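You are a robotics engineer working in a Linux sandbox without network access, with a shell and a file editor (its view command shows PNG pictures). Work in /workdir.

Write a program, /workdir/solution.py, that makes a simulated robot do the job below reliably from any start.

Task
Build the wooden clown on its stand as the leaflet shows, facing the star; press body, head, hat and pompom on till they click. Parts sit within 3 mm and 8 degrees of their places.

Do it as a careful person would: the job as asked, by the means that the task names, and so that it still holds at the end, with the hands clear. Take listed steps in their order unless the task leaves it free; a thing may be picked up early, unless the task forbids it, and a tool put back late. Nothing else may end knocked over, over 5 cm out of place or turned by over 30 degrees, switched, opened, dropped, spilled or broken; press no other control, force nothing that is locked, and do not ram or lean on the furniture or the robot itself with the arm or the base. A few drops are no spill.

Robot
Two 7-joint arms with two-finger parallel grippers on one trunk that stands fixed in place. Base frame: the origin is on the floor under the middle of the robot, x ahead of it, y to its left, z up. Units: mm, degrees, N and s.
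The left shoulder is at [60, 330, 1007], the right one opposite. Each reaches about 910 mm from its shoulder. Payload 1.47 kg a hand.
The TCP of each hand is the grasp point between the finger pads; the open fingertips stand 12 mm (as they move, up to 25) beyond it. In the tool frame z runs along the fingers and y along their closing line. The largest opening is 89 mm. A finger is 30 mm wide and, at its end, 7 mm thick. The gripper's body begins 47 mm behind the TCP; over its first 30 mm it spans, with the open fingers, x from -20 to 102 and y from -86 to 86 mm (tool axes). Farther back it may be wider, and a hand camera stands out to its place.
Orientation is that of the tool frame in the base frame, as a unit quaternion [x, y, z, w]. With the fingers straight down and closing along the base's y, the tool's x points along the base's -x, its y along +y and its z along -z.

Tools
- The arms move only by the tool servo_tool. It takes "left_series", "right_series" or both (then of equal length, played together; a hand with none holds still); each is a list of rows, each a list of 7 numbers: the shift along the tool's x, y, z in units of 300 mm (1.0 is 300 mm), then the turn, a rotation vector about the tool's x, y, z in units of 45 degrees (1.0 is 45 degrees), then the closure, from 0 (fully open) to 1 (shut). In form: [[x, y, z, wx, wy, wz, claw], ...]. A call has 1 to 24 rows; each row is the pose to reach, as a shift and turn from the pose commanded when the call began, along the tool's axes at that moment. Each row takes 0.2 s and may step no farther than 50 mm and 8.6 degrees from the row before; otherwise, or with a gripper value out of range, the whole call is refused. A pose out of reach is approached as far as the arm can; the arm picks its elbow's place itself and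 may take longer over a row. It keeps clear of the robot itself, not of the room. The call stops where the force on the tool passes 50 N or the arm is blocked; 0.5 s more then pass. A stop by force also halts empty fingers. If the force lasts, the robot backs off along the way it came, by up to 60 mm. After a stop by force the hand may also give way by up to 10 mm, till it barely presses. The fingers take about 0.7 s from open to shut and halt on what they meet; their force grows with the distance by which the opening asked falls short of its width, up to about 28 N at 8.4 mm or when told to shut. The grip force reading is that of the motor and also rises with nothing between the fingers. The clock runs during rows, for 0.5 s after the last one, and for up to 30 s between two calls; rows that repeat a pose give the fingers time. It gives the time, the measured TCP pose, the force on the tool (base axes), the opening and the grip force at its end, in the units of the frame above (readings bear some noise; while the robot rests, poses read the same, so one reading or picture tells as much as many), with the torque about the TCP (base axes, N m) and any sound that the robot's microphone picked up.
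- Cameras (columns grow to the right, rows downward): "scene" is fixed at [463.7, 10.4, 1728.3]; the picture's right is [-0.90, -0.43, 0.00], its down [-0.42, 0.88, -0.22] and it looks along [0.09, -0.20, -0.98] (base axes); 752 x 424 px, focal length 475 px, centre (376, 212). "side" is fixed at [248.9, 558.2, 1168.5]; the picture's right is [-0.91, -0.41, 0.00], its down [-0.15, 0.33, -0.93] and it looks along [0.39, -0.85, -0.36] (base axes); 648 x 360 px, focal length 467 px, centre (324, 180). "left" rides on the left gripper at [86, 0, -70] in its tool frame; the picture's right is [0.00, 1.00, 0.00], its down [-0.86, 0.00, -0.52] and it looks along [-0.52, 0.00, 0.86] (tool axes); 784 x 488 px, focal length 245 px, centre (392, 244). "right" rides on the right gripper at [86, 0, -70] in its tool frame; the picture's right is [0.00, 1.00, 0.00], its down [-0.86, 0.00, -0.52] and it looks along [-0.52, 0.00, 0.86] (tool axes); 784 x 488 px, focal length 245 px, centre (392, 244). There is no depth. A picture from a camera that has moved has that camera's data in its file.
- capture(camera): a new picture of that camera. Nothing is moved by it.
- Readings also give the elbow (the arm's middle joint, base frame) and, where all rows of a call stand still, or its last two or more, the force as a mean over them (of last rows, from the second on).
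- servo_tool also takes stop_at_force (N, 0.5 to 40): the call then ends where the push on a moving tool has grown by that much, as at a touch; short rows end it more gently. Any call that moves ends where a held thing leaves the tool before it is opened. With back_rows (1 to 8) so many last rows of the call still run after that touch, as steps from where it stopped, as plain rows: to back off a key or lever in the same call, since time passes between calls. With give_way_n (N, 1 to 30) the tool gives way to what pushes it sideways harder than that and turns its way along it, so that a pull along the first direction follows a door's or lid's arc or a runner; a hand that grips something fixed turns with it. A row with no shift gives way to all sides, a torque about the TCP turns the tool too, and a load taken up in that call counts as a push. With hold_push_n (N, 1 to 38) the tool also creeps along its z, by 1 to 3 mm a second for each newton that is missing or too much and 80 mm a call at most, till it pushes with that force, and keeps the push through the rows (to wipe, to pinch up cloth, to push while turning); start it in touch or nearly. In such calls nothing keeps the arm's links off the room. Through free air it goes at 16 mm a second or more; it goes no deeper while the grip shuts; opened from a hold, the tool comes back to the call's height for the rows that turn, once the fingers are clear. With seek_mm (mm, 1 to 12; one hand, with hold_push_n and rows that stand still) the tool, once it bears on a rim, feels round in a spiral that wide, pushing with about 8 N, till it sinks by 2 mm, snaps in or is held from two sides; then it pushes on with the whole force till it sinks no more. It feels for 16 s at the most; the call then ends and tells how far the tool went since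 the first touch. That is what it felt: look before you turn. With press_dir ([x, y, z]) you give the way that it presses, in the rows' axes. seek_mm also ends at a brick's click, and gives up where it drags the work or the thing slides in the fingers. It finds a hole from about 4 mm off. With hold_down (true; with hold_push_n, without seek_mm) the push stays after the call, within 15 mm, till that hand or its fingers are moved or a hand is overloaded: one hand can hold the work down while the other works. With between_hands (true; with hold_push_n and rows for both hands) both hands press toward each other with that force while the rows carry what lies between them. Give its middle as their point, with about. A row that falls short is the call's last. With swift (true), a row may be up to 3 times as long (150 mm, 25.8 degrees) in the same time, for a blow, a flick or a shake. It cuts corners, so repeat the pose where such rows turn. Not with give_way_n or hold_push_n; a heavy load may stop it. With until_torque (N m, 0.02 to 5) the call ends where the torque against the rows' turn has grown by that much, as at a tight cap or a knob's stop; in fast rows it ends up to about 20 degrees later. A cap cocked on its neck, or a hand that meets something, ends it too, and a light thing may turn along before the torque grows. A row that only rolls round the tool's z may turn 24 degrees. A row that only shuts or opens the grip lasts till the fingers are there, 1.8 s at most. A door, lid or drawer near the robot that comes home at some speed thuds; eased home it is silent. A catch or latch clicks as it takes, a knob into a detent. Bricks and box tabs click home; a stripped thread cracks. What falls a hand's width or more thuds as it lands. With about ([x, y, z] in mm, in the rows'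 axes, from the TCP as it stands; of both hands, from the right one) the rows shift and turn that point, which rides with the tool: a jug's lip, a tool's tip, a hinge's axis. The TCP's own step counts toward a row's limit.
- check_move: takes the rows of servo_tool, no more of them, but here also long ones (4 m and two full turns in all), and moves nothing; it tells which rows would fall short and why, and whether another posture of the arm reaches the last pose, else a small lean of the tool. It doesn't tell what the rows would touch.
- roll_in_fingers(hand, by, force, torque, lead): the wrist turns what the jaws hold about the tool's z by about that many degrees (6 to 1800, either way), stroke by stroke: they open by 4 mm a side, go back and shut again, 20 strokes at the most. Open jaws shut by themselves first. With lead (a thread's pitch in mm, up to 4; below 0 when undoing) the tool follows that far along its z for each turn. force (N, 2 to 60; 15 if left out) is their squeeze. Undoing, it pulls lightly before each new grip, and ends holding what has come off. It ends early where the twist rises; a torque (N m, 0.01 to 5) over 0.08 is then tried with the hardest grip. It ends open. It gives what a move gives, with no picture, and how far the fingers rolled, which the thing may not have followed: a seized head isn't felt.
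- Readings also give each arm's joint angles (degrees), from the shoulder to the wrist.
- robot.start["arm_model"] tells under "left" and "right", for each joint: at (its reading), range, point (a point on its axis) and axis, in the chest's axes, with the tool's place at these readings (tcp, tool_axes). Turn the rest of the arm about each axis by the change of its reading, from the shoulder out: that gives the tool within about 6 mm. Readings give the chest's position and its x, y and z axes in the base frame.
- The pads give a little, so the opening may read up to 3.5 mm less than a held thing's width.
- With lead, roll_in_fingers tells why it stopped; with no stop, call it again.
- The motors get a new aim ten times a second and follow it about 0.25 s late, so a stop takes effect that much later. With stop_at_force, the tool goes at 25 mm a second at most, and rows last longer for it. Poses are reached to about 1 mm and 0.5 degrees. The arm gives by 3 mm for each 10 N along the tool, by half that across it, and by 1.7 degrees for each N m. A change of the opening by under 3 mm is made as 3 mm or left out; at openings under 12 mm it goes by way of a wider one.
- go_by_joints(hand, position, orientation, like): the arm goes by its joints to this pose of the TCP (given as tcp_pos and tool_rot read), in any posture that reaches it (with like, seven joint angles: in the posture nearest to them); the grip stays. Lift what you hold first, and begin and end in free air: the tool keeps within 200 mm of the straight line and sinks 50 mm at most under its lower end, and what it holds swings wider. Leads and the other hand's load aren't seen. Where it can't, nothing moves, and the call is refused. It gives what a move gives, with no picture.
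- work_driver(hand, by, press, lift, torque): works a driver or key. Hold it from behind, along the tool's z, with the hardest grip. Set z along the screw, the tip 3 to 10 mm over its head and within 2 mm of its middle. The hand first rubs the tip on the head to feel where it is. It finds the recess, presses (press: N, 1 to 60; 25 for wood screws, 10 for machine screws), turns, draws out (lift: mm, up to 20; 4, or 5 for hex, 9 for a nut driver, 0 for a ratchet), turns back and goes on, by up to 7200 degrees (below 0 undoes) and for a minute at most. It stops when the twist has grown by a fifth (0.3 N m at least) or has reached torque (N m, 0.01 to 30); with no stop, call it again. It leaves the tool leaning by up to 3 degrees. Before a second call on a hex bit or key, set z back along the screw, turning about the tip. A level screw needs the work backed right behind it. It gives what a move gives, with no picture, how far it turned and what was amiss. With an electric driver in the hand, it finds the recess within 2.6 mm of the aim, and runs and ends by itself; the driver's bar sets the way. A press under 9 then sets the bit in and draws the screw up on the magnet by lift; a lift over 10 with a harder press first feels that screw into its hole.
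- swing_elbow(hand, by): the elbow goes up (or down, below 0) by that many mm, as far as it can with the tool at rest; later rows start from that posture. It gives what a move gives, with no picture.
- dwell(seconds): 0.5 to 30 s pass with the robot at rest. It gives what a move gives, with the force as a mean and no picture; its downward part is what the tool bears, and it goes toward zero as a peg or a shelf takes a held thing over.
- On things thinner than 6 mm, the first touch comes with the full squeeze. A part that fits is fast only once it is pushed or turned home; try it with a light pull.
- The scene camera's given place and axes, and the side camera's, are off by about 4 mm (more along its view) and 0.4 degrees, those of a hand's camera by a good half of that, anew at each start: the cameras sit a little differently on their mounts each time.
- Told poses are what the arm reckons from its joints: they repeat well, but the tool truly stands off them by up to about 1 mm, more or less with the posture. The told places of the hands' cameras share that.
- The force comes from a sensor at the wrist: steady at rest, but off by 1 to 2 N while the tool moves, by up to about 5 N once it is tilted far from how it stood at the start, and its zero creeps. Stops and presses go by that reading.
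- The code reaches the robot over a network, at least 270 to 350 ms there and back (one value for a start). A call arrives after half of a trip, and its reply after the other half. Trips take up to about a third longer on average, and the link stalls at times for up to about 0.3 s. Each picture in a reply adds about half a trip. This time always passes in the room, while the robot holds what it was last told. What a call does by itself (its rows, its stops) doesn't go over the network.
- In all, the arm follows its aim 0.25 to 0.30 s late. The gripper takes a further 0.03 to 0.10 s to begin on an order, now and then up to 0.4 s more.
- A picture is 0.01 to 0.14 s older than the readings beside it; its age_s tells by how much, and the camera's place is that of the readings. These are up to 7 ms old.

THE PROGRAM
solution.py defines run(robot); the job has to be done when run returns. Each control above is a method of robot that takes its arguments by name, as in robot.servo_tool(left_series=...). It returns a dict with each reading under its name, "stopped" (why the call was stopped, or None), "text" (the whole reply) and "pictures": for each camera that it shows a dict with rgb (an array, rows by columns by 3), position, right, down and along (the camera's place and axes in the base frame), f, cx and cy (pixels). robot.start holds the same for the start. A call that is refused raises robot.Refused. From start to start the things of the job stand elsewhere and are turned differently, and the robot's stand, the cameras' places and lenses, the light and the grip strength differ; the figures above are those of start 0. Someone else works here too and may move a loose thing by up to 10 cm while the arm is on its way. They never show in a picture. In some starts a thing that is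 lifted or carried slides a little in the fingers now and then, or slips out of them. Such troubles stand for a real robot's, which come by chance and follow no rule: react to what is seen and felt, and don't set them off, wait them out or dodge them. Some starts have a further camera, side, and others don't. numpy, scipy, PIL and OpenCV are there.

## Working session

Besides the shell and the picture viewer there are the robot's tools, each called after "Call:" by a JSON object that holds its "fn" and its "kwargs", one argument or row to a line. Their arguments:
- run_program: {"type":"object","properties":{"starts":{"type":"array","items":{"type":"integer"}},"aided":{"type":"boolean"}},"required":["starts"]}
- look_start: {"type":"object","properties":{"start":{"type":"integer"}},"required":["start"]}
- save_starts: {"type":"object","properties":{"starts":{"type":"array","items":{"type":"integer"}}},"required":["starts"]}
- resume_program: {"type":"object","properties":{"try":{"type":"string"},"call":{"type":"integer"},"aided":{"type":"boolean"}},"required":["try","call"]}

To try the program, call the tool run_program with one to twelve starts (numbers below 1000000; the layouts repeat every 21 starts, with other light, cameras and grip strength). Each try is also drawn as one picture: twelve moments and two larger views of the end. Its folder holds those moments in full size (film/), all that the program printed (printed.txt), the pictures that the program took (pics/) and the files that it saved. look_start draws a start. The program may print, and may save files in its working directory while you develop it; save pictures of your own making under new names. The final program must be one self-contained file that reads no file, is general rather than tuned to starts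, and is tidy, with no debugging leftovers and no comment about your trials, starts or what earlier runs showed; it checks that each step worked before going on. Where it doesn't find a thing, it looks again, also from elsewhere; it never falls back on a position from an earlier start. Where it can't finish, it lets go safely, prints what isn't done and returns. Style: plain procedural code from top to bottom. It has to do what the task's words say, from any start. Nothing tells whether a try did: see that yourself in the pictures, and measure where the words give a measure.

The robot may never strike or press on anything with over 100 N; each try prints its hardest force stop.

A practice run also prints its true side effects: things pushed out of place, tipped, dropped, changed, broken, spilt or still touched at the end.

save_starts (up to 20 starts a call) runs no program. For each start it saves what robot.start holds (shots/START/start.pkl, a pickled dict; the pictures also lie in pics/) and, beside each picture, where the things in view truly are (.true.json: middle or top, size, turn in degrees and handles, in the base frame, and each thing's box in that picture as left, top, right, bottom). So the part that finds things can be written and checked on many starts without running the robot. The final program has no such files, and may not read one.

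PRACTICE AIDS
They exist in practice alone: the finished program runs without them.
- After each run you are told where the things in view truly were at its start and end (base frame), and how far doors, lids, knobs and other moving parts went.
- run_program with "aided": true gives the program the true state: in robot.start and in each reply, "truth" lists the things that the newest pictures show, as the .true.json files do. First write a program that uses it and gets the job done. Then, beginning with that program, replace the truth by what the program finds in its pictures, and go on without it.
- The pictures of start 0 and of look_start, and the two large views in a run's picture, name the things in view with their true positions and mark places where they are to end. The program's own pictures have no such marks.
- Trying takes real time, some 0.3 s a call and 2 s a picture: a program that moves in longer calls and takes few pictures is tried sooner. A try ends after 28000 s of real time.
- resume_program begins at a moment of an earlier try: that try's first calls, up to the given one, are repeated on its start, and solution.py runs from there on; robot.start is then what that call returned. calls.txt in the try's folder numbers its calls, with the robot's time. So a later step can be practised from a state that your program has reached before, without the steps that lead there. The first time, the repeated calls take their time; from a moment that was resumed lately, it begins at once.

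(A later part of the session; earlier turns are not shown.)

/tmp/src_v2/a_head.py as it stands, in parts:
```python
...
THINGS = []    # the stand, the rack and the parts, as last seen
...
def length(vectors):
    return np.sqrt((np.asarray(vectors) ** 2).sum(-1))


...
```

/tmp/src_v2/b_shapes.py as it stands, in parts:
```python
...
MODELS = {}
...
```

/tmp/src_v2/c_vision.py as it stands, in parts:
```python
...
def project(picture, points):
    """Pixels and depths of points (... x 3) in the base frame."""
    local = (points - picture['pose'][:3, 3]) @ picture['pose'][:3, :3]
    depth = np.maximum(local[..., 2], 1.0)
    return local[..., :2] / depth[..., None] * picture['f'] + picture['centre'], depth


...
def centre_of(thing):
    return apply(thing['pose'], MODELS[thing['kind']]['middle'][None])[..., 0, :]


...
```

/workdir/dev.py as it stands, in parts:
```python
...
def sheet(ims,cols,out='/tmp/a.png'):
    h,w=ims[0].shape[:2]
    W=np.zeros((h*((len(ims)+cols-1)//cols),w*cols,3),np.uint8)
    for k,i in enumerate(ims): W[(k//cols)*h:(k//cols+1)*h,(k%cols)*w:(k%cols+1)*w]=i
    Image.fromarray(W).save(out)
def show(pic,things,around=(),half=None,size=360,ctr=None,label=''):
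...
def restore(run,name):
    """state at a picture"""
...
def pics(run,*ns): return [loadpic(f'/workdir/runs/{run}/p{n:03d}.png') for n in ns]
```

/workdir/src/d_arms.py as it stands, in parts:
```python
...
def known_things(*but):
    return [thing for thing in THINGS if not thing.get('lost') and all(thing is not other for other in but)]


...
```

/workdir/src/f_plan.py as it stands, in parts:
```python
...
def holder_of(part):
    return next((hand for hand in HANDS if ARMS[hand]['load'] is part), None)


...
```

View /tmp/a.png

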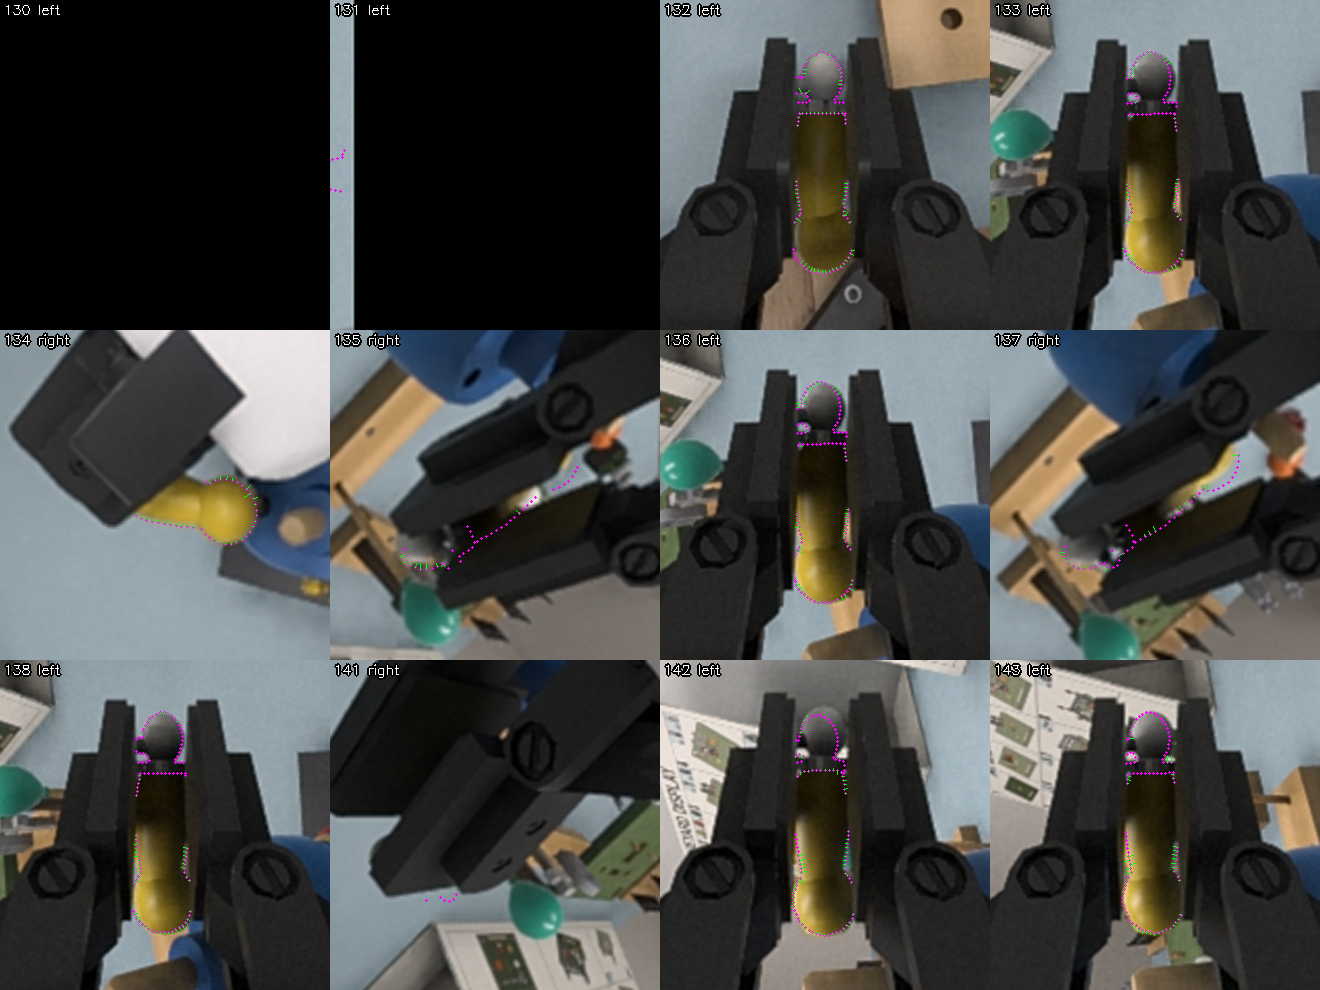

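```bash
cd /workdir && cat src/c_vision.py src/c_vision2.py
```

```text
# ---------------------------------------------------------------- pictures and colours

CAMERA_MOUNT = frame((85.6, 0, -70.4), turn('YZ', -31, 90))
MOUNT_DOUBT = np.repeat([2.5, 0.2], 3)
PLACE_DOUBT = 0.3      # how far a hand may be off its told place, from one posture to the next
ARM_DOUBT = 0.8        # and how far the whole arm may be
FINGER_EDGES = np.array([[(-12, 44.45, 11), (12, 44.45, 11)], [(-14.2, 44.5, -20), (-14.2, 44.5, 8)],
                         [(14.7, 47.5, 11.3), (14.7, 50.5, 11.3)], [(16, 51.1, 9), (16, 51.45, -1)]])
OWN_BODY_ROW = 412     # below this row a hand camera sees its own gripper
COLOUR_LINES = {       # ends of a line in (log red/green, log blue/green) relative to the table, and its width
    TABLE: ((0.0, 0.0), (0.015, -0.015), 0.035), WHITE: ((0.10, -0.05), (0.14, -0.09), 0.04),
    DARK: ((0.08, -0.02), (0.13, -0.07), 0.05), RED: ((0.65, -0.05), (2.4, 0.0), 0.18),
    BLUE: ((-0.22, 0.24), (-1.3, 0.6), 0.11), YELLOW: ((0.2, -0.8), (0.3, -1.9), 0.12),
    WOOD: ((0.25, -0.28), (0.42, -0.62), 0.07), GREEN: ((-0.5, -0.13), (-1.6, -0.25), 0.11)}


def build_colour_table():
    """For every balanced colour, in 64 steps a channel, how likely each colour class is."""
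    levels = np.log((np.arange(64) * 4 + 2 + 6.0) / 134)
    red, green, blue = (axis.ravel() for axis in np.meshgrid(levels, levels, levels, indexing='ij'))
    chroma, light = np.stack([red - green, blue - green], 1), (red + green + blue) / 3
    grain = 0.022 * np.exp(-light)
    likely = np.zeros((len(light), len(COLOUR_LINES)))
    for colour, (start, end, width) in COLOUR_LINES.items():
        line = np.subtract(end, start)
        along = np.clip((chroma - start) @ line / (line @ line), 0, 1)
        off = length(chroma - start - along[:, None] * line) / np.hypot(width, grain)
        likely[:, colour] = (1 + off ** 2 / 6) ** -4
    likely[:, TABLE] /= (1 + np.exp(-(light + 1.1) / 0.1)) * (1 + np.exp((light - 0.3) / 0.04))
    likely[:, WHITE] /= 1 + np.exp(-(light + 0.5) / 0.1)
    likely[:, DARK] /= 1 + np.exp((light + 0.25) / 0.06)
    MODELS['colours'] = (likely / (likely.sum(1, keepdims=True) + 0.003)).astype(np.float32)


def colour_index(rgb):
    steps = np.clip(rgb * 0.25, 0, 63).astype(np.int32)
    return (steps[..., 0] << 12) + (steps[..., 1] << 6) + steps[..., 2]


def project(picture, points):
    """Pixels and depths of points (... x 3) in the base frame."""
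    local = (points - picture['pose'][:3, 3]) @ picture['pose'][:3, :3]
    depth = np.maximum(local[..., 2], 1.0)
    return local[..., :2] / depth[..., None] * picture['f'] + picture['centre'], depth


def rays(picture, pixels):
    """The directions of pixels, scaled to unit depth."""
    flat = (pixels - picture['centre']) / picture['f']
    return np.concatenate([flat, np.ones(flat.shape[:-1] + (1,))], -1) @ picture['pose'][:3, :3].T


def within(picture, pixels, border=1):
    size = np.array([picture['raw'].shape[1], OWN_BODY_ROW if picture['hand'] else picture['raw'].shape[0]])
    return ((pixels >= border) & (pixels < size - border)).all(-1)


def index_at(picture, points):
    """The colours that a picture shows at these points, and whether it shows the points at all."""
    pixels, _ = project(picture, points)
    seen = within(picture, pixels)
    column, row = np.where(seen, pixels[..., 0], 0).astype(int), np.where(seen, pixels[..., 1], 0).astype(int)
    return picture['index'][row, column], seen & picture['clear'][row, column]


def table_colour(pictures):
    """The median colour of what lies low in front of the robot, which is mostly table."""
    x, y = np.meshgrid(np.arange(520, 820, 4.0), np.arange(-450, 200, 4.0))
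    spots = np.stack([x.ravel(), y.ravel(), np.full(x.size, ROOM['top'])], 1)
    samples = []
    for picture in pictures:
        pixels = project(picture, spots)[0]
        pixels = pixels[within(picture, pixels)].astype(int)
        samples.append(cv2.blur(picture['raw'], (3, 3))[pixels[:, 1], pixels[:, 0]] + 1.0)
    samples = np.concatenate(samples)
    return np.median(samples / samples[:, 1:2], 0) * np.median(samples[:, 1])


def develop(picture, table):
    """Balances a picture on the table's colour, and marks the pixels that the hands leave clear."""
    picture['rgb'] = picture['raw'] * (128 / table).astype(np.float32)
    picture['index'] = colour_index(cv2.GaussianBlur(picture['rgb'], (0, 0), 0.7))
    picture['clear'] = uncovered(picture, picture['hands'])


def uncovered(picture, bodies):
    """The pixels in which none of some bodies shows; bodies are (pieces, pose) pairs."""
    covered = np.zeros(picture['raw'].shape[:2], np.uint8)
    for pieces, pose in bodies:
        for piece in pieces:
            pixels, depth = project(picture, apply(pose, piece['corners']))
            if (depth > 5).all():
                cv2.fillConvexPoly(covered, cv2.convexHull(pixels.astype(np.int32)), 1)
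    return cv2.dilate(covered, np.ones((3, 3))) == 0


# ---------------------------------------------------------------- fitting models to outlines

def first_hits(origin, directions, bodies):
    """For each ray the depth of the first piece met, and that piece."""
    depth, met = np.full(len(directions), np.inf), np.full(len(directions), None, object)
    axis = unit(unit(directions).mean(0))
    cone = np.arccos(np.clip((unit(directions) @ axis).min(), -1, 1))
    for pieces, pose in bodies:
        start, way = (origin - pose[:3, 3]) @ pose[:3, :3], directions @ pose[:3, :3]
        offsets = np.array([piece['middle'] for piece in pieces]) - start
        ranges = length(offsets)
        spans = np.arcsin(np.minimum(1, np.array([piece['radius'] for piece in pieces]) / ranges))
        spans[spans > 1.57] = np.pi
        for i in np.flatnonzero(np.radians(angle_between(offsets, axis @ pose[:3, :3])) < cone + spans):
            near = np.flatnonzero(unit(way) @ offsets[i] >= np.cos(spans[i]) * ranges[i])
            planes = pieces[i]['planes']
            slope = way[near] @ planes[:, :3].T + 1e-12
            cross = -(planes[:, :3] @ start + planes[:, 3]) / slope
            enter = np.where(slope < 0, cross, -np.inf).max(1)
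            hit = (enter < np.where(slope > 0, cross, np.inf).min(1)) & (enter > 5) & (enter < depth[near])
            depth[near[hit]], met[near[hit]] = enter[hit], pieces[i]
    return depth, met


def outline(picture, pieces, pose, others, spacing=2.0):
    """The visible stretches of a model's outline at which the colour changes."""
    rows = []
    for piece in pieces:
        pixels, depth = project(picture, apply(pose, piece['corners']))
        if depth.min() < 20 or not piece['weight']:
            continue
        ring = cv2.convexHull(pixels.astype(np.float32), returnPoints=False)[:, 0]
        following = np.roll(ring, -1)
        sides = pixels[following] - pixels[ring]
        run = np.r_[0, np.cumsum(length(sides))]
        count = int(np.clip(run[-1] / spacing, 10, 90))
        marks = (np.arange(count) + 0.5) / count * run[-1]
        side = np.searchsorted(run, marks) - 1
        share = (marks - run[side]) / length(sides)[side]
        a, b = ring[side], following[side]
        share = share * depth[a] / (share * depth[a] + (1 - share) * depth[b])
        points = piece['corners'][a] + share[:, None] * (piece['corners'][b] - piece['corners'][a])
        rows.append((points, unit(sides[side])[:, ::-1] * [1, -1], np.full(count, piece, object),
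                     np.c_[a, b, share],  # DEV
                     ))
    if not rows:
        return None
    points, normals, owner = (np.concatenate([row[i] for row in rows]) for i in range(3))
    pixels, depth = project(picture, apply(pose, points))
    probes = np.concatenate([pixels - 0.5 * normals, pixels + 1.2 * normals])
    reach, met = first_hits(picture['pose'][:3, 3], rays(picture, probes), [(pieces, pose)] + others)
    count = len(points)
    good = within(picture, pixels, 4)
    for i in np.flatnonzero(good):
        beyond = met[count + i]
        hidden = reach[count + i] < depth[i] - 4
        alike = beyond is not None and set(beyond['colours']) & set(owner[i]['colours'])
        good[i] = met[i] is owner[i] and not hidden and not alike
    if good.sum() < 3:
        return None
    colours = np.zeros((good.sum(), len(COLOUR_LINES)), np.float32)
    for i, piece in enumerate(owner[good]):
        colours[i, list(piece['colours'])] = 1
    rough = np.array([piece['rough'] for piece in owner[good]])
    return dict(points=points[good], normals=normals[good], pixels=pixels[good], colours=colours, pose=pose,
                fuzzy=rough > 0.5, coarse=np.hypot(1, rough * picture['f'] / depth[good]),
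                owner=owner[good], between=np.concatenate([row[3] for row in rows])[good],  # DEV
                weights=np.array([piece['weight'] for piece in owner[good]]))


def find_edges(picture, line, reach):
    """For each point of an outline: how many coarse pixels out the picture's edge lies, and how well it fits."""
    steps = np.arange(-reach - 3, reach + 3.1, 0.5)
    outward = line['normals'] * line['coarse'][:, None]
    profile = 0
    for side in (-0.8, 0, 0.8):
        spots = (line['pixels'] + side * outward[:, ::-1] * [1, -1] - 0.5)[:, None] + outward[:, None] * steps[:, None]
        profile = profile + cv2.remap(picture['rgb'], spots.astype(np.float32), None, cv2.INTER_LINEAR,
                                      borderMode=cv2.BORDER_REPLICATE) / 3
    own = (MODELS['colours'][colour_index(profile)] * line['colours'][:, None]).sum(2)
    middle = np.arange(6, len(steps) - 6)
    drop = sum(own[:, middle - k] - own[:, middle + k] for k in (2, 3, 4, 5)) / 4
    drop[line['colours'].sum(1) == 0] = 0.7
    profile[line['fuzzy']] = 25 * own[line['fuzzy'], :, None]
    slope = length(profile[:, 4:] + profile[:, 3:-1] - profile[:, 1:-3] - profile[:, :-4]) / 3
    before, peak, after = (slope[:, middle - 2 + k] for k in (-1, 0, 1))
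    fitness = (peak >= before) * (peak > after) * peak / (peak + 12) * (0.1 + np.clip(drop, 0, 0.9))
    best = (fitness * np.exp(-0.5 * (steps[middle] / reach) ** 2)).argmax(1)
    pick = np.arange(len(best)), best
    fraction = 0.5 * (before[pick] - after[pick]) / np.minimum(before[pick] - 2 * peak[pick] + after[pick], -1e-6)
    return steps[middle][best] + 0.5 * np.clip(fraction, -1, 1), fitness[pick]


def bodies_in(picture, things):
    return picture['hands'] + [(MODELS[thing['kind']]['pieces'], thing['pose']) for thing in things]


def finger_outline(picture):
    """The straight edges that a camera sees of its own open fingers."""
    shares = np.linspace(0, 1, 10)[:, None]
    points = np.concatenate([start + shares * (end - start) for start, end in FINGER_EDGES])
    ways = np.repeat(unit(FINGER_EDGES[:, 1] - FINGER_EDGES[:, 0]), len(shares), 0)
    points, ways = np.r_[points, points * [1, -1, 1]], np.r_[ways, ways * [-1, 1, -1]]
    tool = picture['told'] @ invert(CAMERA_MOUNT)
    pixels = project(picture, apply(tool, points))[0]
    normals = unit(project(picture, apply(tool, points + ways))[0] - pixels)[:, ::-1] * [1, -1]
    return dict(points=points, normals=normals, pixels=pixels, weights=np.full(len(points), 0.5),
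                colours=np.eye(len(COLOUR_LINES))[[DARK] * len(points)], pose=tool,
                fuzzy=np.zeros(len(points), bool), coarse=np.ones(len(points)))


def edge_slopes(picture, line):
    """An outline's points in the base frame, and how far each moves outward in the picture per mm."""
    points = apply(line['pose'], line['points'])
    flat = (line['pixels'] - picture['centre']) / picture['f']
    local = np.c_[line['normals'], -(line['normals'] * flat).sum(1)]
    scale = picture['f'] / project(picture, points)[1] / line['coarse']
    return points, local @ picture['pose'][:3, :3].T * scale[:, None]


def fit(pictures, things, leeways, around=(), reaches=(6, 4, 3, 2, 2), anchor=None, calibrate=False):
    """Moves the things' poses until their outlines lie on the edges in the pictures.

    A leeway is (axes, shifts, turns): how far a thing may well be from where it is thought to be,
    along and about those axes.  Each picture may have been taken a little off its told place; the
    poses come out as the anchor hand reckons them.  When calibrating, the cameras' mounts are
    fitted too.  Each thing gets 'shown', how many points of its outline are in view, and
    'support', the share of them that was found.
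    """
    first = [thing['pose'].copy() for thing in things]
    slip_at, mount_at = 6 * len(things), 6 * len(things) + 3 * len(pictures)
    size = mount_at + 12
    prior = np.zeros((size, size))
    for t, (axes, shifts, turns) in enumerate(leeways):
        prior[6 * t:, 6 * t:][:3, :3] = axes / np.square(shifts) @ axes.T
        prior[6 * t:, 6 * t:][3:6, 3:6] = axes / np.square(turns) @ axes.T
    shared = np.array([[a['hand'] == b['hand'] != anchor for a in pictures] for b in pictures]) * ARM_DOUBT ** 2
    shared = shared + np.eye(len(pictures)) * PLACE_DOUBT ** 2
    prior[slip_at:mount_at, slip_at:mount_at] = np.kron(np.linalg.inv(shared), np.eye(3))
    prior[mount_at:, mount_at:] = np.diag(np.tile(MOUNT_DOUBT, 2) ** -2)
    slips = np.zeros((len(pictures), 3))
    for reach in reaches:
        blocks = []
        for p, picture in enumerate(pictures):
            picture['pose'] = picture['told'] @ ARMS[picture['hand']]['mount']
            for t, thing in list(enumerate(things)) + [(-1, None)] * calibrate:
                view = picture if thing is None else dict(picture, pose=shifted(picture['pose'], slips[p]))
                if thing is None:
                    line = finger_outline(view)
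                else:
                    others = bodies_in(view, [other for other in [*things, *around] if other is not thing])
                    line = outline(view, MODELS[thing['kind']]['pieces'], thing['pose'], others)
                if line is None:
                    continue
                points, push = edge_slopes(view, line)
                slopes = np.zeros((len(points), size))
                if thing is not None:
                    slopes[:, 6 * t:][:, :6] = np.c_[push, np.radians(np.cross(points - centre_of(thing), push))]
                    slopes[:, slip_at + 3 * p:][:, :3] = -push
                if calibrate:
                    axes, lever = view['pose'][:3, :3], points - view['pose'][:3, 3]
                    slopes[:, mount_at + 6 * HANDS.index(view['hand']):][:, :6] = -np.c_[
                        push @ axes, np.radians(np.cross(lever, push) @ axes)]
                blocks.append((slopes, *find_edges(view, line, reach), line['weights'], np.full(len(points), t)))
                if 'record' in DEV: DEV['record'].append((reach, view, thing, line, push, blocks[-1]))  # DEV
        if not blocks:
            for thing in things:
                thing.update(support=0.0, shown=0)
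            return
        slopes, offset, fitness, weights, owner = (np.concatenate(column) for column in zip(*blocks))
        drift = [np.r_[centre_of(thing) - centre_of(dict(thing, pose=start)),
                       to_vector(thing['pose'][:3, :3] @ start[:3, :3].T)] for thing, start in zip(things, first)]
        mounts = [np.r_[ARMS[hand]['mount'][:3, 3], to_vector(ARMS[hand]['mount'][:3, :3])] for hand in HANDS]
        drift = np.concatenate(drift + [slips.ravel()] + mounts)
        step = np.zeros(size)
        for _ in range(4):
            trust = weights * fitness / (1 + ((offset - slopes @ step) / (0.3 * reach)) ** 2)
            weighted = slopes.T * trust
            step = np.linalg.solve(weighted @ slopes + prior, weighted @ offset - prior @ drift)
        if 'record' in DEV: DEV['system'] = (weighted @ slopes + prior, prior @ drift, trust)  # DEV
        slips += step[slip_at:mount_at].reshape(-1, 3)
        for hand, change in zip(HANDS, step[mount_at:].reshape(2, 6) * calibrate):
            ARMS[hand]['mount'] = ARMS[hand]['mount'] @ frame(change[:3], from_vector(change[3:]))
        found = np.minimum(fitness / 0.3, 1) * (np.abs(offset - slopes @ step) < 1.3)
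        spread = np.linalg.inv(weighted @ slopes + prior)  # DEV
        DEV['slips'], DEV['mount_spread'], DEV['rms'] = slips, np.sqrt(np.diag(spread))[mount_at:], np.sqrt((trust * (offset - slopes @ step) ** 2).sum() / trust.sum())  # DEV
        for t, thing in enumerate(things):
            thing['pose'] = nudged(thing['kind'], thing['pose'], step[6 * t:6 * t + 6])
            thing['shown'] = (owner == t).sum()
            thing['support'] = found[owner == t].sum() / (thing['shown'] + 5)
            thing['spread'] = np.sqrt(np.diag(spread)[6 * t:6 * t + 6])  # DEV
    for picture in pictures:
        picture['pose'] = picture['told'] @ ARMS[picture['hand']]['mount']


def centre_of(thing):
    return apply(thing['pose'], MODELS[thing['kind']]['middle'][None])[..., 0, :]


def nudged(kind, poses, steps):
    """Poses shifted by steps[..., :3] and turned about the part's middle by steps[..., 3:]."""
    middle = MODELS[kind]['middle']
    rotation = from_vector(steps[..., 3:]) @ poses[..., :3, :3]
    return frame(poses[..., :3, :3] @ middle + poses[..., :3, 3] + steps[..., :3] - rotation @ middle, rotation)
# ---------------------------------------------------------------- finding things

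SEARCH_ORDER = ('rack', 'stand', 'balloon', 'body', 'head', 'ruff', 'hair', 'hat', 'shoe', 'shoe', 'arm', 'arm',
                'bead', 'bead', 'frill', 'frill', 'pompom')
SURE = dict(rack=1.3, stand=1.1, balloon=1.4, body=1.35, head=1.3, ruff=1.35, hair=1.45, hat=1.1, shoe=1.45, arm=1.35,
            bead=1.1, frill=1.15, pompom=1.35)       # scores from which a find is beyond doubt
LYING = ('body', 'head', 'arm')
SLABS = ('stand', 'rack')
MAIN_COLOURS = dict(rack=[WOOD], stand=[DARK], balloon=[GREEN], body=[BLUE], head=[WHITE], ruff=[WHITE], hair=[RED],
                    hat=[BLUE, YELLOW, WOOD], shoe=[RED], arm=[YELLOW], bead=[BLUE, YELLOW, WOOD], frill=[WHITE], pompom=[WHITE, DARK])


def likeness(pictures, kind, poses):
    """How well a part at each of these poses agrees with the colours in and round its image."""
    model = MODELS[kind]
    points = apply(poses, model['probes']).astype(np.float32)
    normals = (model['normals'] @ np.swapaxes(poses[:, :3, :3], 1, 2)).astype(np.float32)
    main = MODELS['colours'][:, MAIN_COLOURS[kind]].sum(1)
    inner, inner_count, outer, outer_count = 0, 0.05, 0, 0.05
    for picture in pictures:
        facing = (unit(picture['pose'][:3, 3] - points) * normals).sum(-1)
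        index, seen = index_at(picture, points)
        weight = seen * np.maximum(facing, 0) * model['weights']
        agreement = MODELS['colours'][index, model['colours']]
        if len(MAIN_COLOURS[kind]) > 1:
            agreement = 0.4 * agreement + 0.6 * main[index]
        inner = inner + (weight * (agreement - 0.7 * MODELS['colours'][index, TABLE])).sum(1)
        inner_count = inner_count + weight.sum(1)
        index, seen = index_at(picture, points + (3 + 4 * (kind in SLABS)) * normals)
        weight = seen * (np.abs(facing) < 0.3) * model['weights']
        outer = outer + (weight * (main[index] - 0.5 * MODELS['colours'][index, TABLE])).sum(1)
        outer_count = outer_count + weight.sum(1)
    middles = apply(poses, model['middle'][None])[:, 0]
    on_table = (middles[:, 0] > ROOM['front'] - 10) & (room_gap(middles + 30 * UP) > 0)
    return np.where(on_table, inner / inner_count - 0.5 * outer / outer_count, -1)


def ground(points):
    """The height at which things rest below some points: on the table, the stand's plate or the rack."""
    height = np.full(points.shape[:-1], ROOM['top'])
    for thing in known_things():
        if thing['kind'] in SLABS:
            size = MODELS[thing['kind']]['pieces'][0]['corners'].max(0)
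            local = (points - thing['pose'][:3, 3]) @ thing['pose'][:3, :2]
            height[(np.abs(local) < size[:2] - 1.5).all(-1)] = ROOM['top'] + size[2]
    return height


def set_on_table(kind, rotations, middles, lifts=0.0, anywhere=False):
    """Poses with these rotations, the part's middle over these spots and its lowest point on the table or ground."""
    model = MODELS[kind]
    poses = frame(middles - rotations @ model['middle'], rotations)
    hull = apply(poses, model['hull'])
    poses[..., 2, 3] += lifts + ((ground(hull) if anywhere else ROOM['top']) - hull[..., 2]).max(-1)
    return poses


def view_past(picture, things, anywhere):
    """A picture without some known things; in a search anywhere, the bare plate and rack count as table."""
    bodies, index = list(picture['hands']), picture['index']
    for thing in things:
        pieces = MODELS[thing['kind']]['pieces']
        if anywhere and thing['kind'] in SLABS:
            bare = MODELS['colours'][index, pieces[0]['colours'][0]] > 0.4
            bare &= ~uncovered(picture, [(pieces[:1], thing['pose'])])
            index, pieces = np.where(bare, colour_index(np.full(3, 128)), index), pieces[1:]
        bodies.append((pieces, thing['pose']))
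    return dict(picture, index=index, clear=uncovered(picture, bodies))


def likely_spots(pictures, kind, height, near, reach, anywhere):
    """Places over the table where the pictures agree on a part's main colours."""
    spots = np.mgrid[ROOM['front']:880:4, ROOM['wall']:280:4, height:height + 1].reshape(3, -1).T
    spots = spots[(length(spots[:, :2] - near[:2]) < reach) & (room_gap(spots) > 0)]
    spots[:, 2] += (ground(spots) - ROOM['top']) * anywhere
    votes, views = np.zeros(len(spots)), 0.7
    for picture in pictures:
        index, seen = index_at(picture, spots)
        votes, views = votes + seen * MODELS['colours'][index][:, MAIN_COLOURS[kind]].sum(1), views + seen
    votes, found = votes / views, []
    while len(votes) and votes.max() > 0.2 and len(found) < 40:
        around = length(spots - spots[votes.argmax()])
        close = around < MODELS[kind]['radius']
        found.append(np.average(spots[close], 0, votes[close] ** 3))
        votes[(length(spots - found[-1]) < 0.8 * MODELS[kind]['radius']) | (around < 6)] = 0
    return found


def scatter(kind, spot, rests, count):
    """Rotations and middles of a part resting anyhow near a spot."""
    return (turn('Z', RNG.uniform(0, 360, count)) @ rests[RNG.integers(len(rests), size=count)],
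            spot + RNG.normal(0, 0.15 * MODELS[kind]['radius'], (count, 3)))


def anneal(pictures, kind, spot, rests, anywhere):
    """The pose near a spot that best agrees with the pictures: one of rest, unless the part may be leaning."""
    model, leaning = MODELS[kind], anywhere or kind in ('arm', 'balloon')
    count = 150 if len(rests) > 1 else 80
    rotations, middles = scatter(kind, spot, rests, count)
    lifts = np.full(count, 2.0 * (kind == 'balloon'))
    for scale in np.geomspace(1, 0.1, 12 if len(rests) > 1 else 8):
        poses = set_on_table(kind, rotations, middles, lifts, anywhere)
        scores = likeness(pictures, kind, poses)
        best = np.argsort(-scores)[np.arange(count) % max(2, int(count * 0.2 * scale))]
        fresh = np.arange(count) >= 2
        free = (RNG.random(count) < 0.4) * fresh * leaning
        swings = RNG.normal(0, 20 * scale, (count, 3)) * np.c_[free, free, fresh]
        swings[:, 2] += 180 * fresh * (RNG.random(count) < 0.1)
        rotations = from_vector(swings * [1, 1, 0]) @ turn('Z', swings[:, 2]) @ rotations[best]
        middles = middles[best] + RNG.normal(0, (2 + 0.12 * model['radius']) * scale, (count, 3)) * fresh[:, None]
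        lifts = np.maximum(0, lifts[best] + RNG.normal(0, 4 * scale, count) * free)
    return poses[scores.argmax()], scores.max()


def clearance(thing):
    """How high a thing's lowest point is over the ground."""
    hull = apply(thing['pose'], MODELS[thing['kind']]['hull'])
    return (hull[:, 2] - (ROOM['top'] if thing['kind'] in SLABS else ground(hull))).min()


def leeway_at_rest(thing):
    """A thing that stands flat on the ground is kept so; any other may lie anyhow."""
    standing = abs(thing['pose'][2, 2]) > 0.9999 and abs(clearance(thing)) < 1.5
    return (np.eye(3), (5, 5, 0.2), (0.05, 0.05, 15)) if standing else (np.eye(3), (5, 5, 2), (10, 10, 15))


def refine(pictures, thing, around, reaches=(6, 4, 3, 2, 2), anchor=None, leeway=None):
    """Fits a loose thing to the pictures and scores it."""
    fit(pictures, [thing], [leeway or leeway_at_rest(thing)], around, reaches, anchor)
    thing['score'] = likeness(pictures, thing['kind'], thing['pose'][None])[0] + thing['support']
    return thing


def best_spin(pictures, thing, around, rests):
    """Tries turns about a thing's middle that mainly move its small features, and keeps the best fit."""
    kind, angles = thing['kind'], np.arange(0, 360, 8.0)
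    for _ in range(2 if len(rests) > 1 else int(kind in ('stand', 'shoe'))):
        axes = thing['pose'][:3, :3]
        spins = [turn('Z', [180]) @ axes]
        if len(rests) > 1:
            spins += [axes @ turn(axis, angles) @ turn('Y', flip) for axis in 'XZ' for flip in (0, 180)]
            spins += [scatter(kind, 0, rests, 500)[0]]
        spins = np.concatenate(spins)
        spins = spins[angle_between(spins[:, :, 1], axes[:, 1]) > 15]
        poses = frame(centre_of(thing) - spins @ MODELS[kind]['middle'], spins)
        rival = refine(pictures, dict(kind=kind, pose=poses[likeness(pictures, kind, poses).argmax()]), around)
        if rival['score'] < thing['score']:
            break
        thing = rival
    return thing


def settle(pictures, thing, around):
    """Lays a find flat on the ground if it nearly lies so.  A shoe's outline tells which way up it is."""
    kind, axes = thing['kind'], thing['pose'][:3, :3]
    if abs(axes[2, 2]) < 0.94 or kind in ('arm', 'balloon'):
        return thing
    flats = []
    for over in (0, 180)[:1 + (kind == 'shoe')]:
        turned = axes @ turn('Y', over)
        up = np.sign(turned[2, 2]) * UP
        turned = from_vector(unit(np.cross(turned[:, 2], up)) * angle_between(turned[:, 2], up)) @ turned
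        flat = dict(kind=kind, pose=set_on_table(kind, turned, centre_of(thing), anywhere=True))
        flats.append(refine(pictures, flat, around))
    flat = max(flats, key=lambda flat: flat['support'] + 0.015 * flat['pose'][2, 2])
    log('  settle', kind, 'tilt %.0f support %.2f score %.2f ->' % (angle_between(axes[:, 2], UP), thing['support'], thing['score']), ['%.0f %.2f %.2f' % (f['pose'][2, 2], f['support'], f['score']) for f in flats])  # DEV
    return flat if flat['support'] > thing['support'] - 0.07 and flat['score'] > thing['score'] - 0.25 else thing


def look_for(pictures, kind, around, near=np.zeros(3), reach=np.inf, anywhere=False, seeds=5):
    """The best find of a part among things already known, or None.  A part that may be anywhere may lie anyhow."""
    model = MODELS[kind]
    views = [view_past(picture, around, anywhere) for picture in pictures]
    rests = model['rests'] if anywhere or kind in LYING else np.eye(3)[None]
    main = model['probes'][np.isin(model['colours'], MAIN_COLOURS[kind])]
    height = np.percentile(apply(set_on_table(kind, rests, np.zeros(3)), main)[..., 2], 60)
    spots, finds = [], []
    for spot in likely_spots(views, kind, height, near, reach, anywhere):
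        close = sorted((view for view in views if within(view, project(view, spot)[0], 15)),
                       key=lambda view: project(view, spot)[1])[:7]
        if close:
            poses = set_on_table(kind, *scatter(kind, spot, rests, 30), anywhere=anywhere)
            spots.append((likeness(close, kind, poses).max(), spot, close))
    spots.sort(key=lambda spot: -spot[0])
    candidates = [(*anneal(close, kind, spot, rests, anywhere), close) for _, spot, close in spots[:seeds]]
    candidates.sort(key=lambda candidate: -candidate[1])
    for pose, score, close in candidates[:4]:
        if score < max(0.15, candidates[0][1] - 0.3):
            break
        thing = refine(close, dict(kind=kind, pose=pose), around)
        if thing['support'] > 0.3:
            thing = best_spin(close, thing, around, rests)
            thing = settle(close, thing, around) if anywhere else thing
        finds.append(thing)
    for thing in finds: log('  candidate', kind, centre_of(thing), 'tilt %.0f score %.2f support %.2f' % (angle_between(thing['pose'][:3, 2], UP), thing['score'], thing['support']))  # DEV
    return max(finds, key=lambda thing: thing['score'], default=None)
```

```bash
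cd /workdir && ./lg 014_start12 1 1177 1670 | cut -c1-200 | sed -E 's/stand [0-9.]+\/[0-9]+ <[^>]*>//' ; grep -E "picture.*head" runs/014_start12/log.txt | head -40 | awk '{printf "%s %s %s; ", $1,$3,$4}'
```

```text
[1177|146] fitted ruff 0.71/155 <err [-0.1 1. -0.6] tilt 2/1 yaw 0>  body 0.73/142 <err [-0.5 1.5 -0.4] tilt 0/0 yaw -0> 
[1177|146] hanging support 0.73 against 0.71 <err [-0.5 0.7 2.7] tilt 6/1 yaw 0>
[1177|146] SEAT ruff side 0.6 height 0.3 tilt 1.7 spin 0.0 None TRUE [ -1. 0. 117.] size [53.0, 53.0, 8.0] tilt 1 yaw 55
[1207|148] inspected head score 1.46 <err [1.1 0.4 1.8] tilt 117/116 yaw -20>
[1207|170] plan head left total 8.0 first 0.3 grips 1576 195
[1207|170] == head pick left tilt 48 width 46.4
[1245|171] still there? head support 0.91 of 123 moved [ 0.5 -0.4 -0.4] [ 0.4 0.3 -0.2] <err [1.5 0. 1.3] tilt 117/116 yaw -21>
[1252|171] gripped head opening 46.1 of 46.4
[1254|171] hold head 1 support 0.64 of 128 score 1.10 shift [0.1 0.1 0.1] turn [-0.1 0.4 0. ] <err [2.1 0.5 0.2] tilt 117/117 yaw -21> 
[1254|171] == head pass right tilt 45 width 46.4
[1254|175] meeting [573.5 -95.5 919.5] cost 7.9 51 tools [array([-0. , 1. , -0.3]), array([-0.4, -0.8, -0.3])]
[1276|175] hold head 2 support 0.71 of 219 score 1.11 shift [ 0.3 -0. 0.2] turn [0.2 0.6 0.1] <err [0.8 0.1 1. ] tilt 96/97 yaw -70> 
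[1283|175] gripped head opening 46.1 of 46.4
[1287|176] hold head 2 support 0.71 of 225 score 0.94 shift [-0.2 -0.3 -0. ] turn [-1.8 -0.4 -1.8] <err [-0.4 -0.3 2.1] tilt 99/99 yaw -71> 
[1287|176] == head mount right tilt 45 width 46.4
[1305|176] still there? stand support 0.83 of 37 moved [ 0. -0.2 0. ] [-0. 0. -0.] <err [-0.5 1.4 -0.1] tilt 0/0 yaw -0>
[1328|180] hold head 3 support 0.60 of 340 score 0.84 shift [-0.6 0.1 0.7] turn [-0.3 0. -0.3] <err [-0.9 -0.4 0.7] tilt 0/0 yaw 30> 
[1328|180] fitted head 0.60/338 <err [-0.8 -0.5 0.4] tilt 0/0 yaw 30>  body 0.72/197 <err [-0.7 1.5 0.2] tilt 0/0 yaw -1> 
[1328|180] line up: shift [ 0.3 -0.2 -8.4] swing 0.5
[1332|181] hold head 2 support 0.59 of 240 score 0.85 shift [-0.1 -0. -0.1] turn [-0.1 -0. -0. ] <err [-0.4 -0.7 0.3] tilt 0/0 yaw 30> 
[1332|181] fitted head 0.59/239 <err [-0.4 -0.7 0.3] tilt 0/0 yaw 30>  body 0.73/107 <err [-0.3 1.4 -0.5] tilt 1/0 yaw -1> 
[1332|181] line up: shift [ 0.2 0. -0.9] swing 0.2
[1343|181] hold head 2 support 0.61 of 191 score 0.92 shift [-0. 0. -0.] turn [-0.1 -0. 0.2] <err [-0.7 -0.8 -0.2] tilt 0/0 yaw 29> 
[1343|182] fitted head 0.61/191 <err [-0.6 -0.8 -0.2] tilt 0/0 yaw 29>  body 0.74/99 <err [ 0.4 1.2 -0.6] tilt 1/0 yaw -1> 
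[1343|182] descended head side 0.2 height 5.5 of 0 tilt 0.5 spin -0.1 hand [-0.3 1. 5.5] F [ 0.4 -0.5 0.2]
[1346|182] hold head 2 support 0.60 of 196 score 0.89 shift [ 0. -0. -0.] turn [-0.1 0. 0.1] <err [-0.7 -0.8 -0.2] tilt 0/0 yaw 29> 
[1346|182] fitted head 0.60/197 <err [-0.7 -0.8 -0.3] tilt 0/0 yaw 28>  body 0.70/91 <err [ 0.5 1.2 -0.7] tilt 1/0 yaw -1> 
[1346|182] descended head side 0.3 height 5.6 of 0 tilt 0.4 spin -0.3 hand [-0.5 0.9 5.4] F [ 0.2 -0.6 1. ]
[1350|183] hold head 2 support 0.69 of 199 score 1.05 shift [-0. 0.6 -0. ] turn [ 12.7 -1.2 -12.9] <err [-0.1 -1.9 -0.3] tilt 1/1 yaw 47> LOOSE SLID
[1350|183] fitted head 0.69/200 <err [-0.3 -1.7 -0.2] tilt 1/1 yaw 47>  body 0.73/92 <err [ 0.3 1.2 -0.8] tilt 1/0 yaw -0> 
[1350|183] descended head side 0.6 height 5.7 of 0 tilt 0.6 spin 18.1 hand [-0.2 1. 5.4] F [-0.3 -0.6 2.1]
[1373|183] pressed F [-0.9 1.1 22.4] moved [ 0.3 1. -6.5] asked [ -3.8 -1.1 -28.6] 
[1379|183] fitted head 0.69/214 <err [-1. -1.5 -0.4] tilt 4/4 yaw 51>  body 0.73/102 <err [-0.9 1.4 -0.7] tilt 1/0 yaw -0> 
[1379|183] hanging support 0.79 against 0.69 <err [-0.3 0.8 -0.4] tilt 4/4 yaw 0>
[1379|183] SEAT head side 1.1 height 1.6 tilt 3.6 spin -47.3 has not clicked TRUE [ -4. -3. 151.] size [46.0, 52.0, 60.0] tilt 4 yaw -48
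[1413|185] fitted head 0.65/280 <err [-1.3 -1.5 0.4] tilt 3/4 yaw 44>  body 0.70/71 <err [-1. 1.2 0.1] tilt 2/0 yaw -1> 
[1413|185] hanging support 0.69 against 0.65 <err [-0.6 0. 0.4] tilt 4/4 yaw 10>
[1413|185] SEAT head side 1.0 height 1.6 tilt 3.4 spin -4.0 has not clicked TRUE [ -4. -3. 151.] size [46.0, 52.0, 60.0] tilt 4 yaw -48
[1413|186] plan touch head right cost 1.2 tilt 13
[1422|186] still there? head support 0.85 of 81 moved [ 0. 0.2 -0.1] [ 0.2 -0.2 0.2] <err [-1.3 -1.3 0.4] tilt 3/4 yaw 44>
[1476|188] fitted head 0.66/277 <err [-1.1 -1.2 0.4] tilt 4/4 yaw 47>  body 0.77/116 <err [-0.6 1.4 -0.2] tilt 2/0 yaw -0> 
[1476|188] hanging support 0.79 against 0.66 <err [-0.3 0.9 0.4] tilt 4/4 yaw -0>
[1476|188] SEAT head side 2.0 height 2.0 tilt 3.6 spin -46.8 has not clicked TRUE [ -3. -3. 151.] size [46.0, 52.0, 60.0] tilt 4 yaw -47
[1476|188] plan touch head right cost 1.2 tilt 14
[1486|189] still there? head support 0.91 of 82 moved [ 0.1 0.3 -0. ] [0.1 0.1 0.1] <err [-0.2 1.1 0.4] tilt 3/4 yaw -0>
[1538|190] fitted head 0.69/276 <err [-1. -1.7 0.5] tilt 0/0 yaw 47>  body 0.82/76 <err [-1. 0.4 -0.3] tilt 2/0 yaw 0> 
[1538|190] hanging support 0.72 against 0.69 <err [-0.1 0.2 0.6] tilt 0/0 yaw 4>
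[1538|190] SEAT head side 1.8 height 2.0 tilt 0.3 spin 0.2 has not clicked TRUE [ -2. -2. 151.] size [46.0, 52.0, 60.0] tilt 0 yaw -47
[1538|191] plan touch head right cost 1.4 tilt 10
[1552|191] still there? head support 0.88 of 80 moved [ 0.5 0.4 -0. ] [ 0.2 -0. -0.5] <err [-0.5 -1.3 0.5] tilt 1/0 yaw 47>
[1606|194] fitted head 0.74/279 <err [-0.7 -0.5 0.1] tilt 2/2 yaw 47>  body 0.86/140 <err [-1.8 1.3 -0.3] tilt 3/0 yaw -0> 
[1606|194] hanging support 0.77 against 0.74 <err [0.5 1.8 0.3] tilt 2/2 yaw -9>
[1606|194] SEAT head side 2.5 height 1.6 tilt 1.5 spin 0.5 has not clicked TRUE [ -1. -3. 151.] size [46.0, 52.0, 60.0] tilt 2 yaw -47
[1606|194] plan touch head right cost 1.3 tilt 11
[1615|194] still there? head support 0.86 of 85 moved [ 0.3 -0.5 0. ] [-0.1 -0.2 0.6] <err [-0.4 -1. 0.1] tilt 2/2 yaw 48>
[1664|196] fitted head 0.73/312 <err [-1.5 -1. 0.4] tilt 3/3 yaw 44>  body 0.87/108 <err [-1.9 1.1 0.1] tilt 3/0 yaw 0> 
[1664|196] hanging support 0.73 against 0.73 <err [-1.4 -0.8 0.5] tilt 3/3 yaw 38>
[1664|196] SEAT head side 2.9 height 1.7 tilt 2.7 spin -2.9 has not clicked TRUE [ -2. -3. 151.] size [46.0, 52.0, 60.0] tilt 3 yaw -47
[1664|196] plan touch head right cost 1.7 tilt 10
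[1245|171] p161 left; [1254|171] p162 left; [1276|175] p163 right; [1276|175] p164 left; [1287|176] p165 right; [1287|176] p166 left; [1305|176] p167 right; [1315|177] p168 left; [1328|179] p169 left; [1328|180] p170 right; [1332|180] p171 left; [1332|180] p172 right; [1343|181] p173 right; [1343|181] p174 left; [1346|182] p175 right; [1346|182] p176 left; [1350|182] p177 right; [1350|182] p178 left; [1379|183] p179 right; [1379|183] p180 left; [1401|184] p181 right; [1413|185] p182 right; [1422|186] p183 right; [1464|187] p184 right; [1476|188] p185 right; [1486|189] p186 right; [1527|189] p187 right; [1538|190] p188 right; [1552|191] p189 right; [1596|193] p190 right; [1606|193] p191 right; [1615|194] p192 right; [1655|195] p193 right; [1664|195] p194 right; [1674|196] p195 right; 
```

```bash
cd /workdir && cat > /tmp/t11.py <<'EOF'
from dev import *
run=sys.argv[1]
ims=[]
for n in map(int,sys.argv[3:]):
    s=restore(run,'p%03d'%n); p=pics(run,n)[0]
    cands=[t for t in THINGS if t['kind']==sys.argv[2]]
    part=next((t for t in cands if holder_of(t)),None) or min(cands,key=lambda t:length(project(p,centre_of(t))[0]-p['centre']))
    a=show(p,[part],known_things(part),half=MODELS[part['kind']]['radius']*1.15+5,size=300,label='%d %s'%(n,p['hand'])); ims.append(a)
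sheet(ims,4)
EOF
cp /tmp/t11.py crop.py; ./py crop.py 014_start12 head 159 160 161 163 165 166 168 169 179 180 181 182; ./lg 014_start12 2 1350 1374 | grep glide | cut -c1-120
```

```text
[1350|182] glide right [ 693.2 -147.2 903.6] err [-0.1 0.1 -4.4] F [-0.3 -0.6 2.1] w 46.1 
[1354|183] glide right [ 691.9 -145.8 903.2] err [ 0. -0.5 -0.5] F [-0.7 0.1 2.7] w 46.1 
[1355|183] glide right [ 692.1 -145.6 902.9] err [ 0.2 -0.3 4.9] F [-2.3 -0.5 7.9] w 46.1 
[1356|183] glide right [ 692.2 -145.6 902.8] err [-0.1 0.2 -4. ] F [-0.4 0.1 3.2] w 46.1 
[1357|183] glide right [ 692.3 -145.6 902.8] err [0.1 0. 2.2] F [-1.5 -0.2 5.8] w 46.1 
[1359|183] glide right [ 692.1 -145.6 902.7] err [0.1 0.1 2.1] F [-0.8 -0.3 7.7] w 46.1 
[1360|183] glide right [ 692.2 -145.5 900.6] err [0.2 0.2 0.1] F [-0.7 -0.4 7.6] w 46.1 
[1361|183] glide right [ 692.2 -145.6 899.8] err [0.1 0.1 1.4] F [-1.5 -0.6 9.1] w 46.1 
[1363|183] glide right [ 692.3 -145.6 899.8] err [0.4 0.2 2.2] F [-2.8 0. 12.5] w 46.1 
[1364|183] glide right [ 692.2 -145.7 899.7] err [ 0.6 -0.1 2.1] F [-2. -0.1 14.4] w 46.1 
[1365|183] glide right [ 692.1 -145.7 899.7] err [0.4 0.1 2.2] F [-1.3 0.2 15.7] w 46.1 
[1366|183] glide right [ 692.2 -145.6 899.6] err [0.4 0.1 2.1] F [-2.1 -0.3 17.9] w 46.1 
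[1368|183] glide right [ 692.1 -145.6 899.3] err [0.4 0.1 1.9] F [-1.1 -0.3 19.5] w 46.1 
[1369|183] glide right [ 692.2 -145.4 898.4] err [0.3 0.3 1.3] F [-1.7 -0.5 21.5] w 46.1 
[1370|183] glide right [ 692.1 -145.2 898. ] err [0.3 0.4 1.8] F [-0.6 -0.4 22.4] w 46.1 
[1372|183] glide right [ 692.3 -145.4 897.9] err [ 0.3 -0.1 2.1] F [-1.4 0.3 24.6] w 45.4 
[1373|183] glide right [ 692.5 -144.6 896.3] err [0.5 0.7 0.6] F [-1.3 1.2 25.6] w 45.7 
[1374|183] glide right [ 692.9 -144.3 896.3] err [ -3.4 -1.7 -20.3] F [0.7 1.4 4.6] w 45.7 
```

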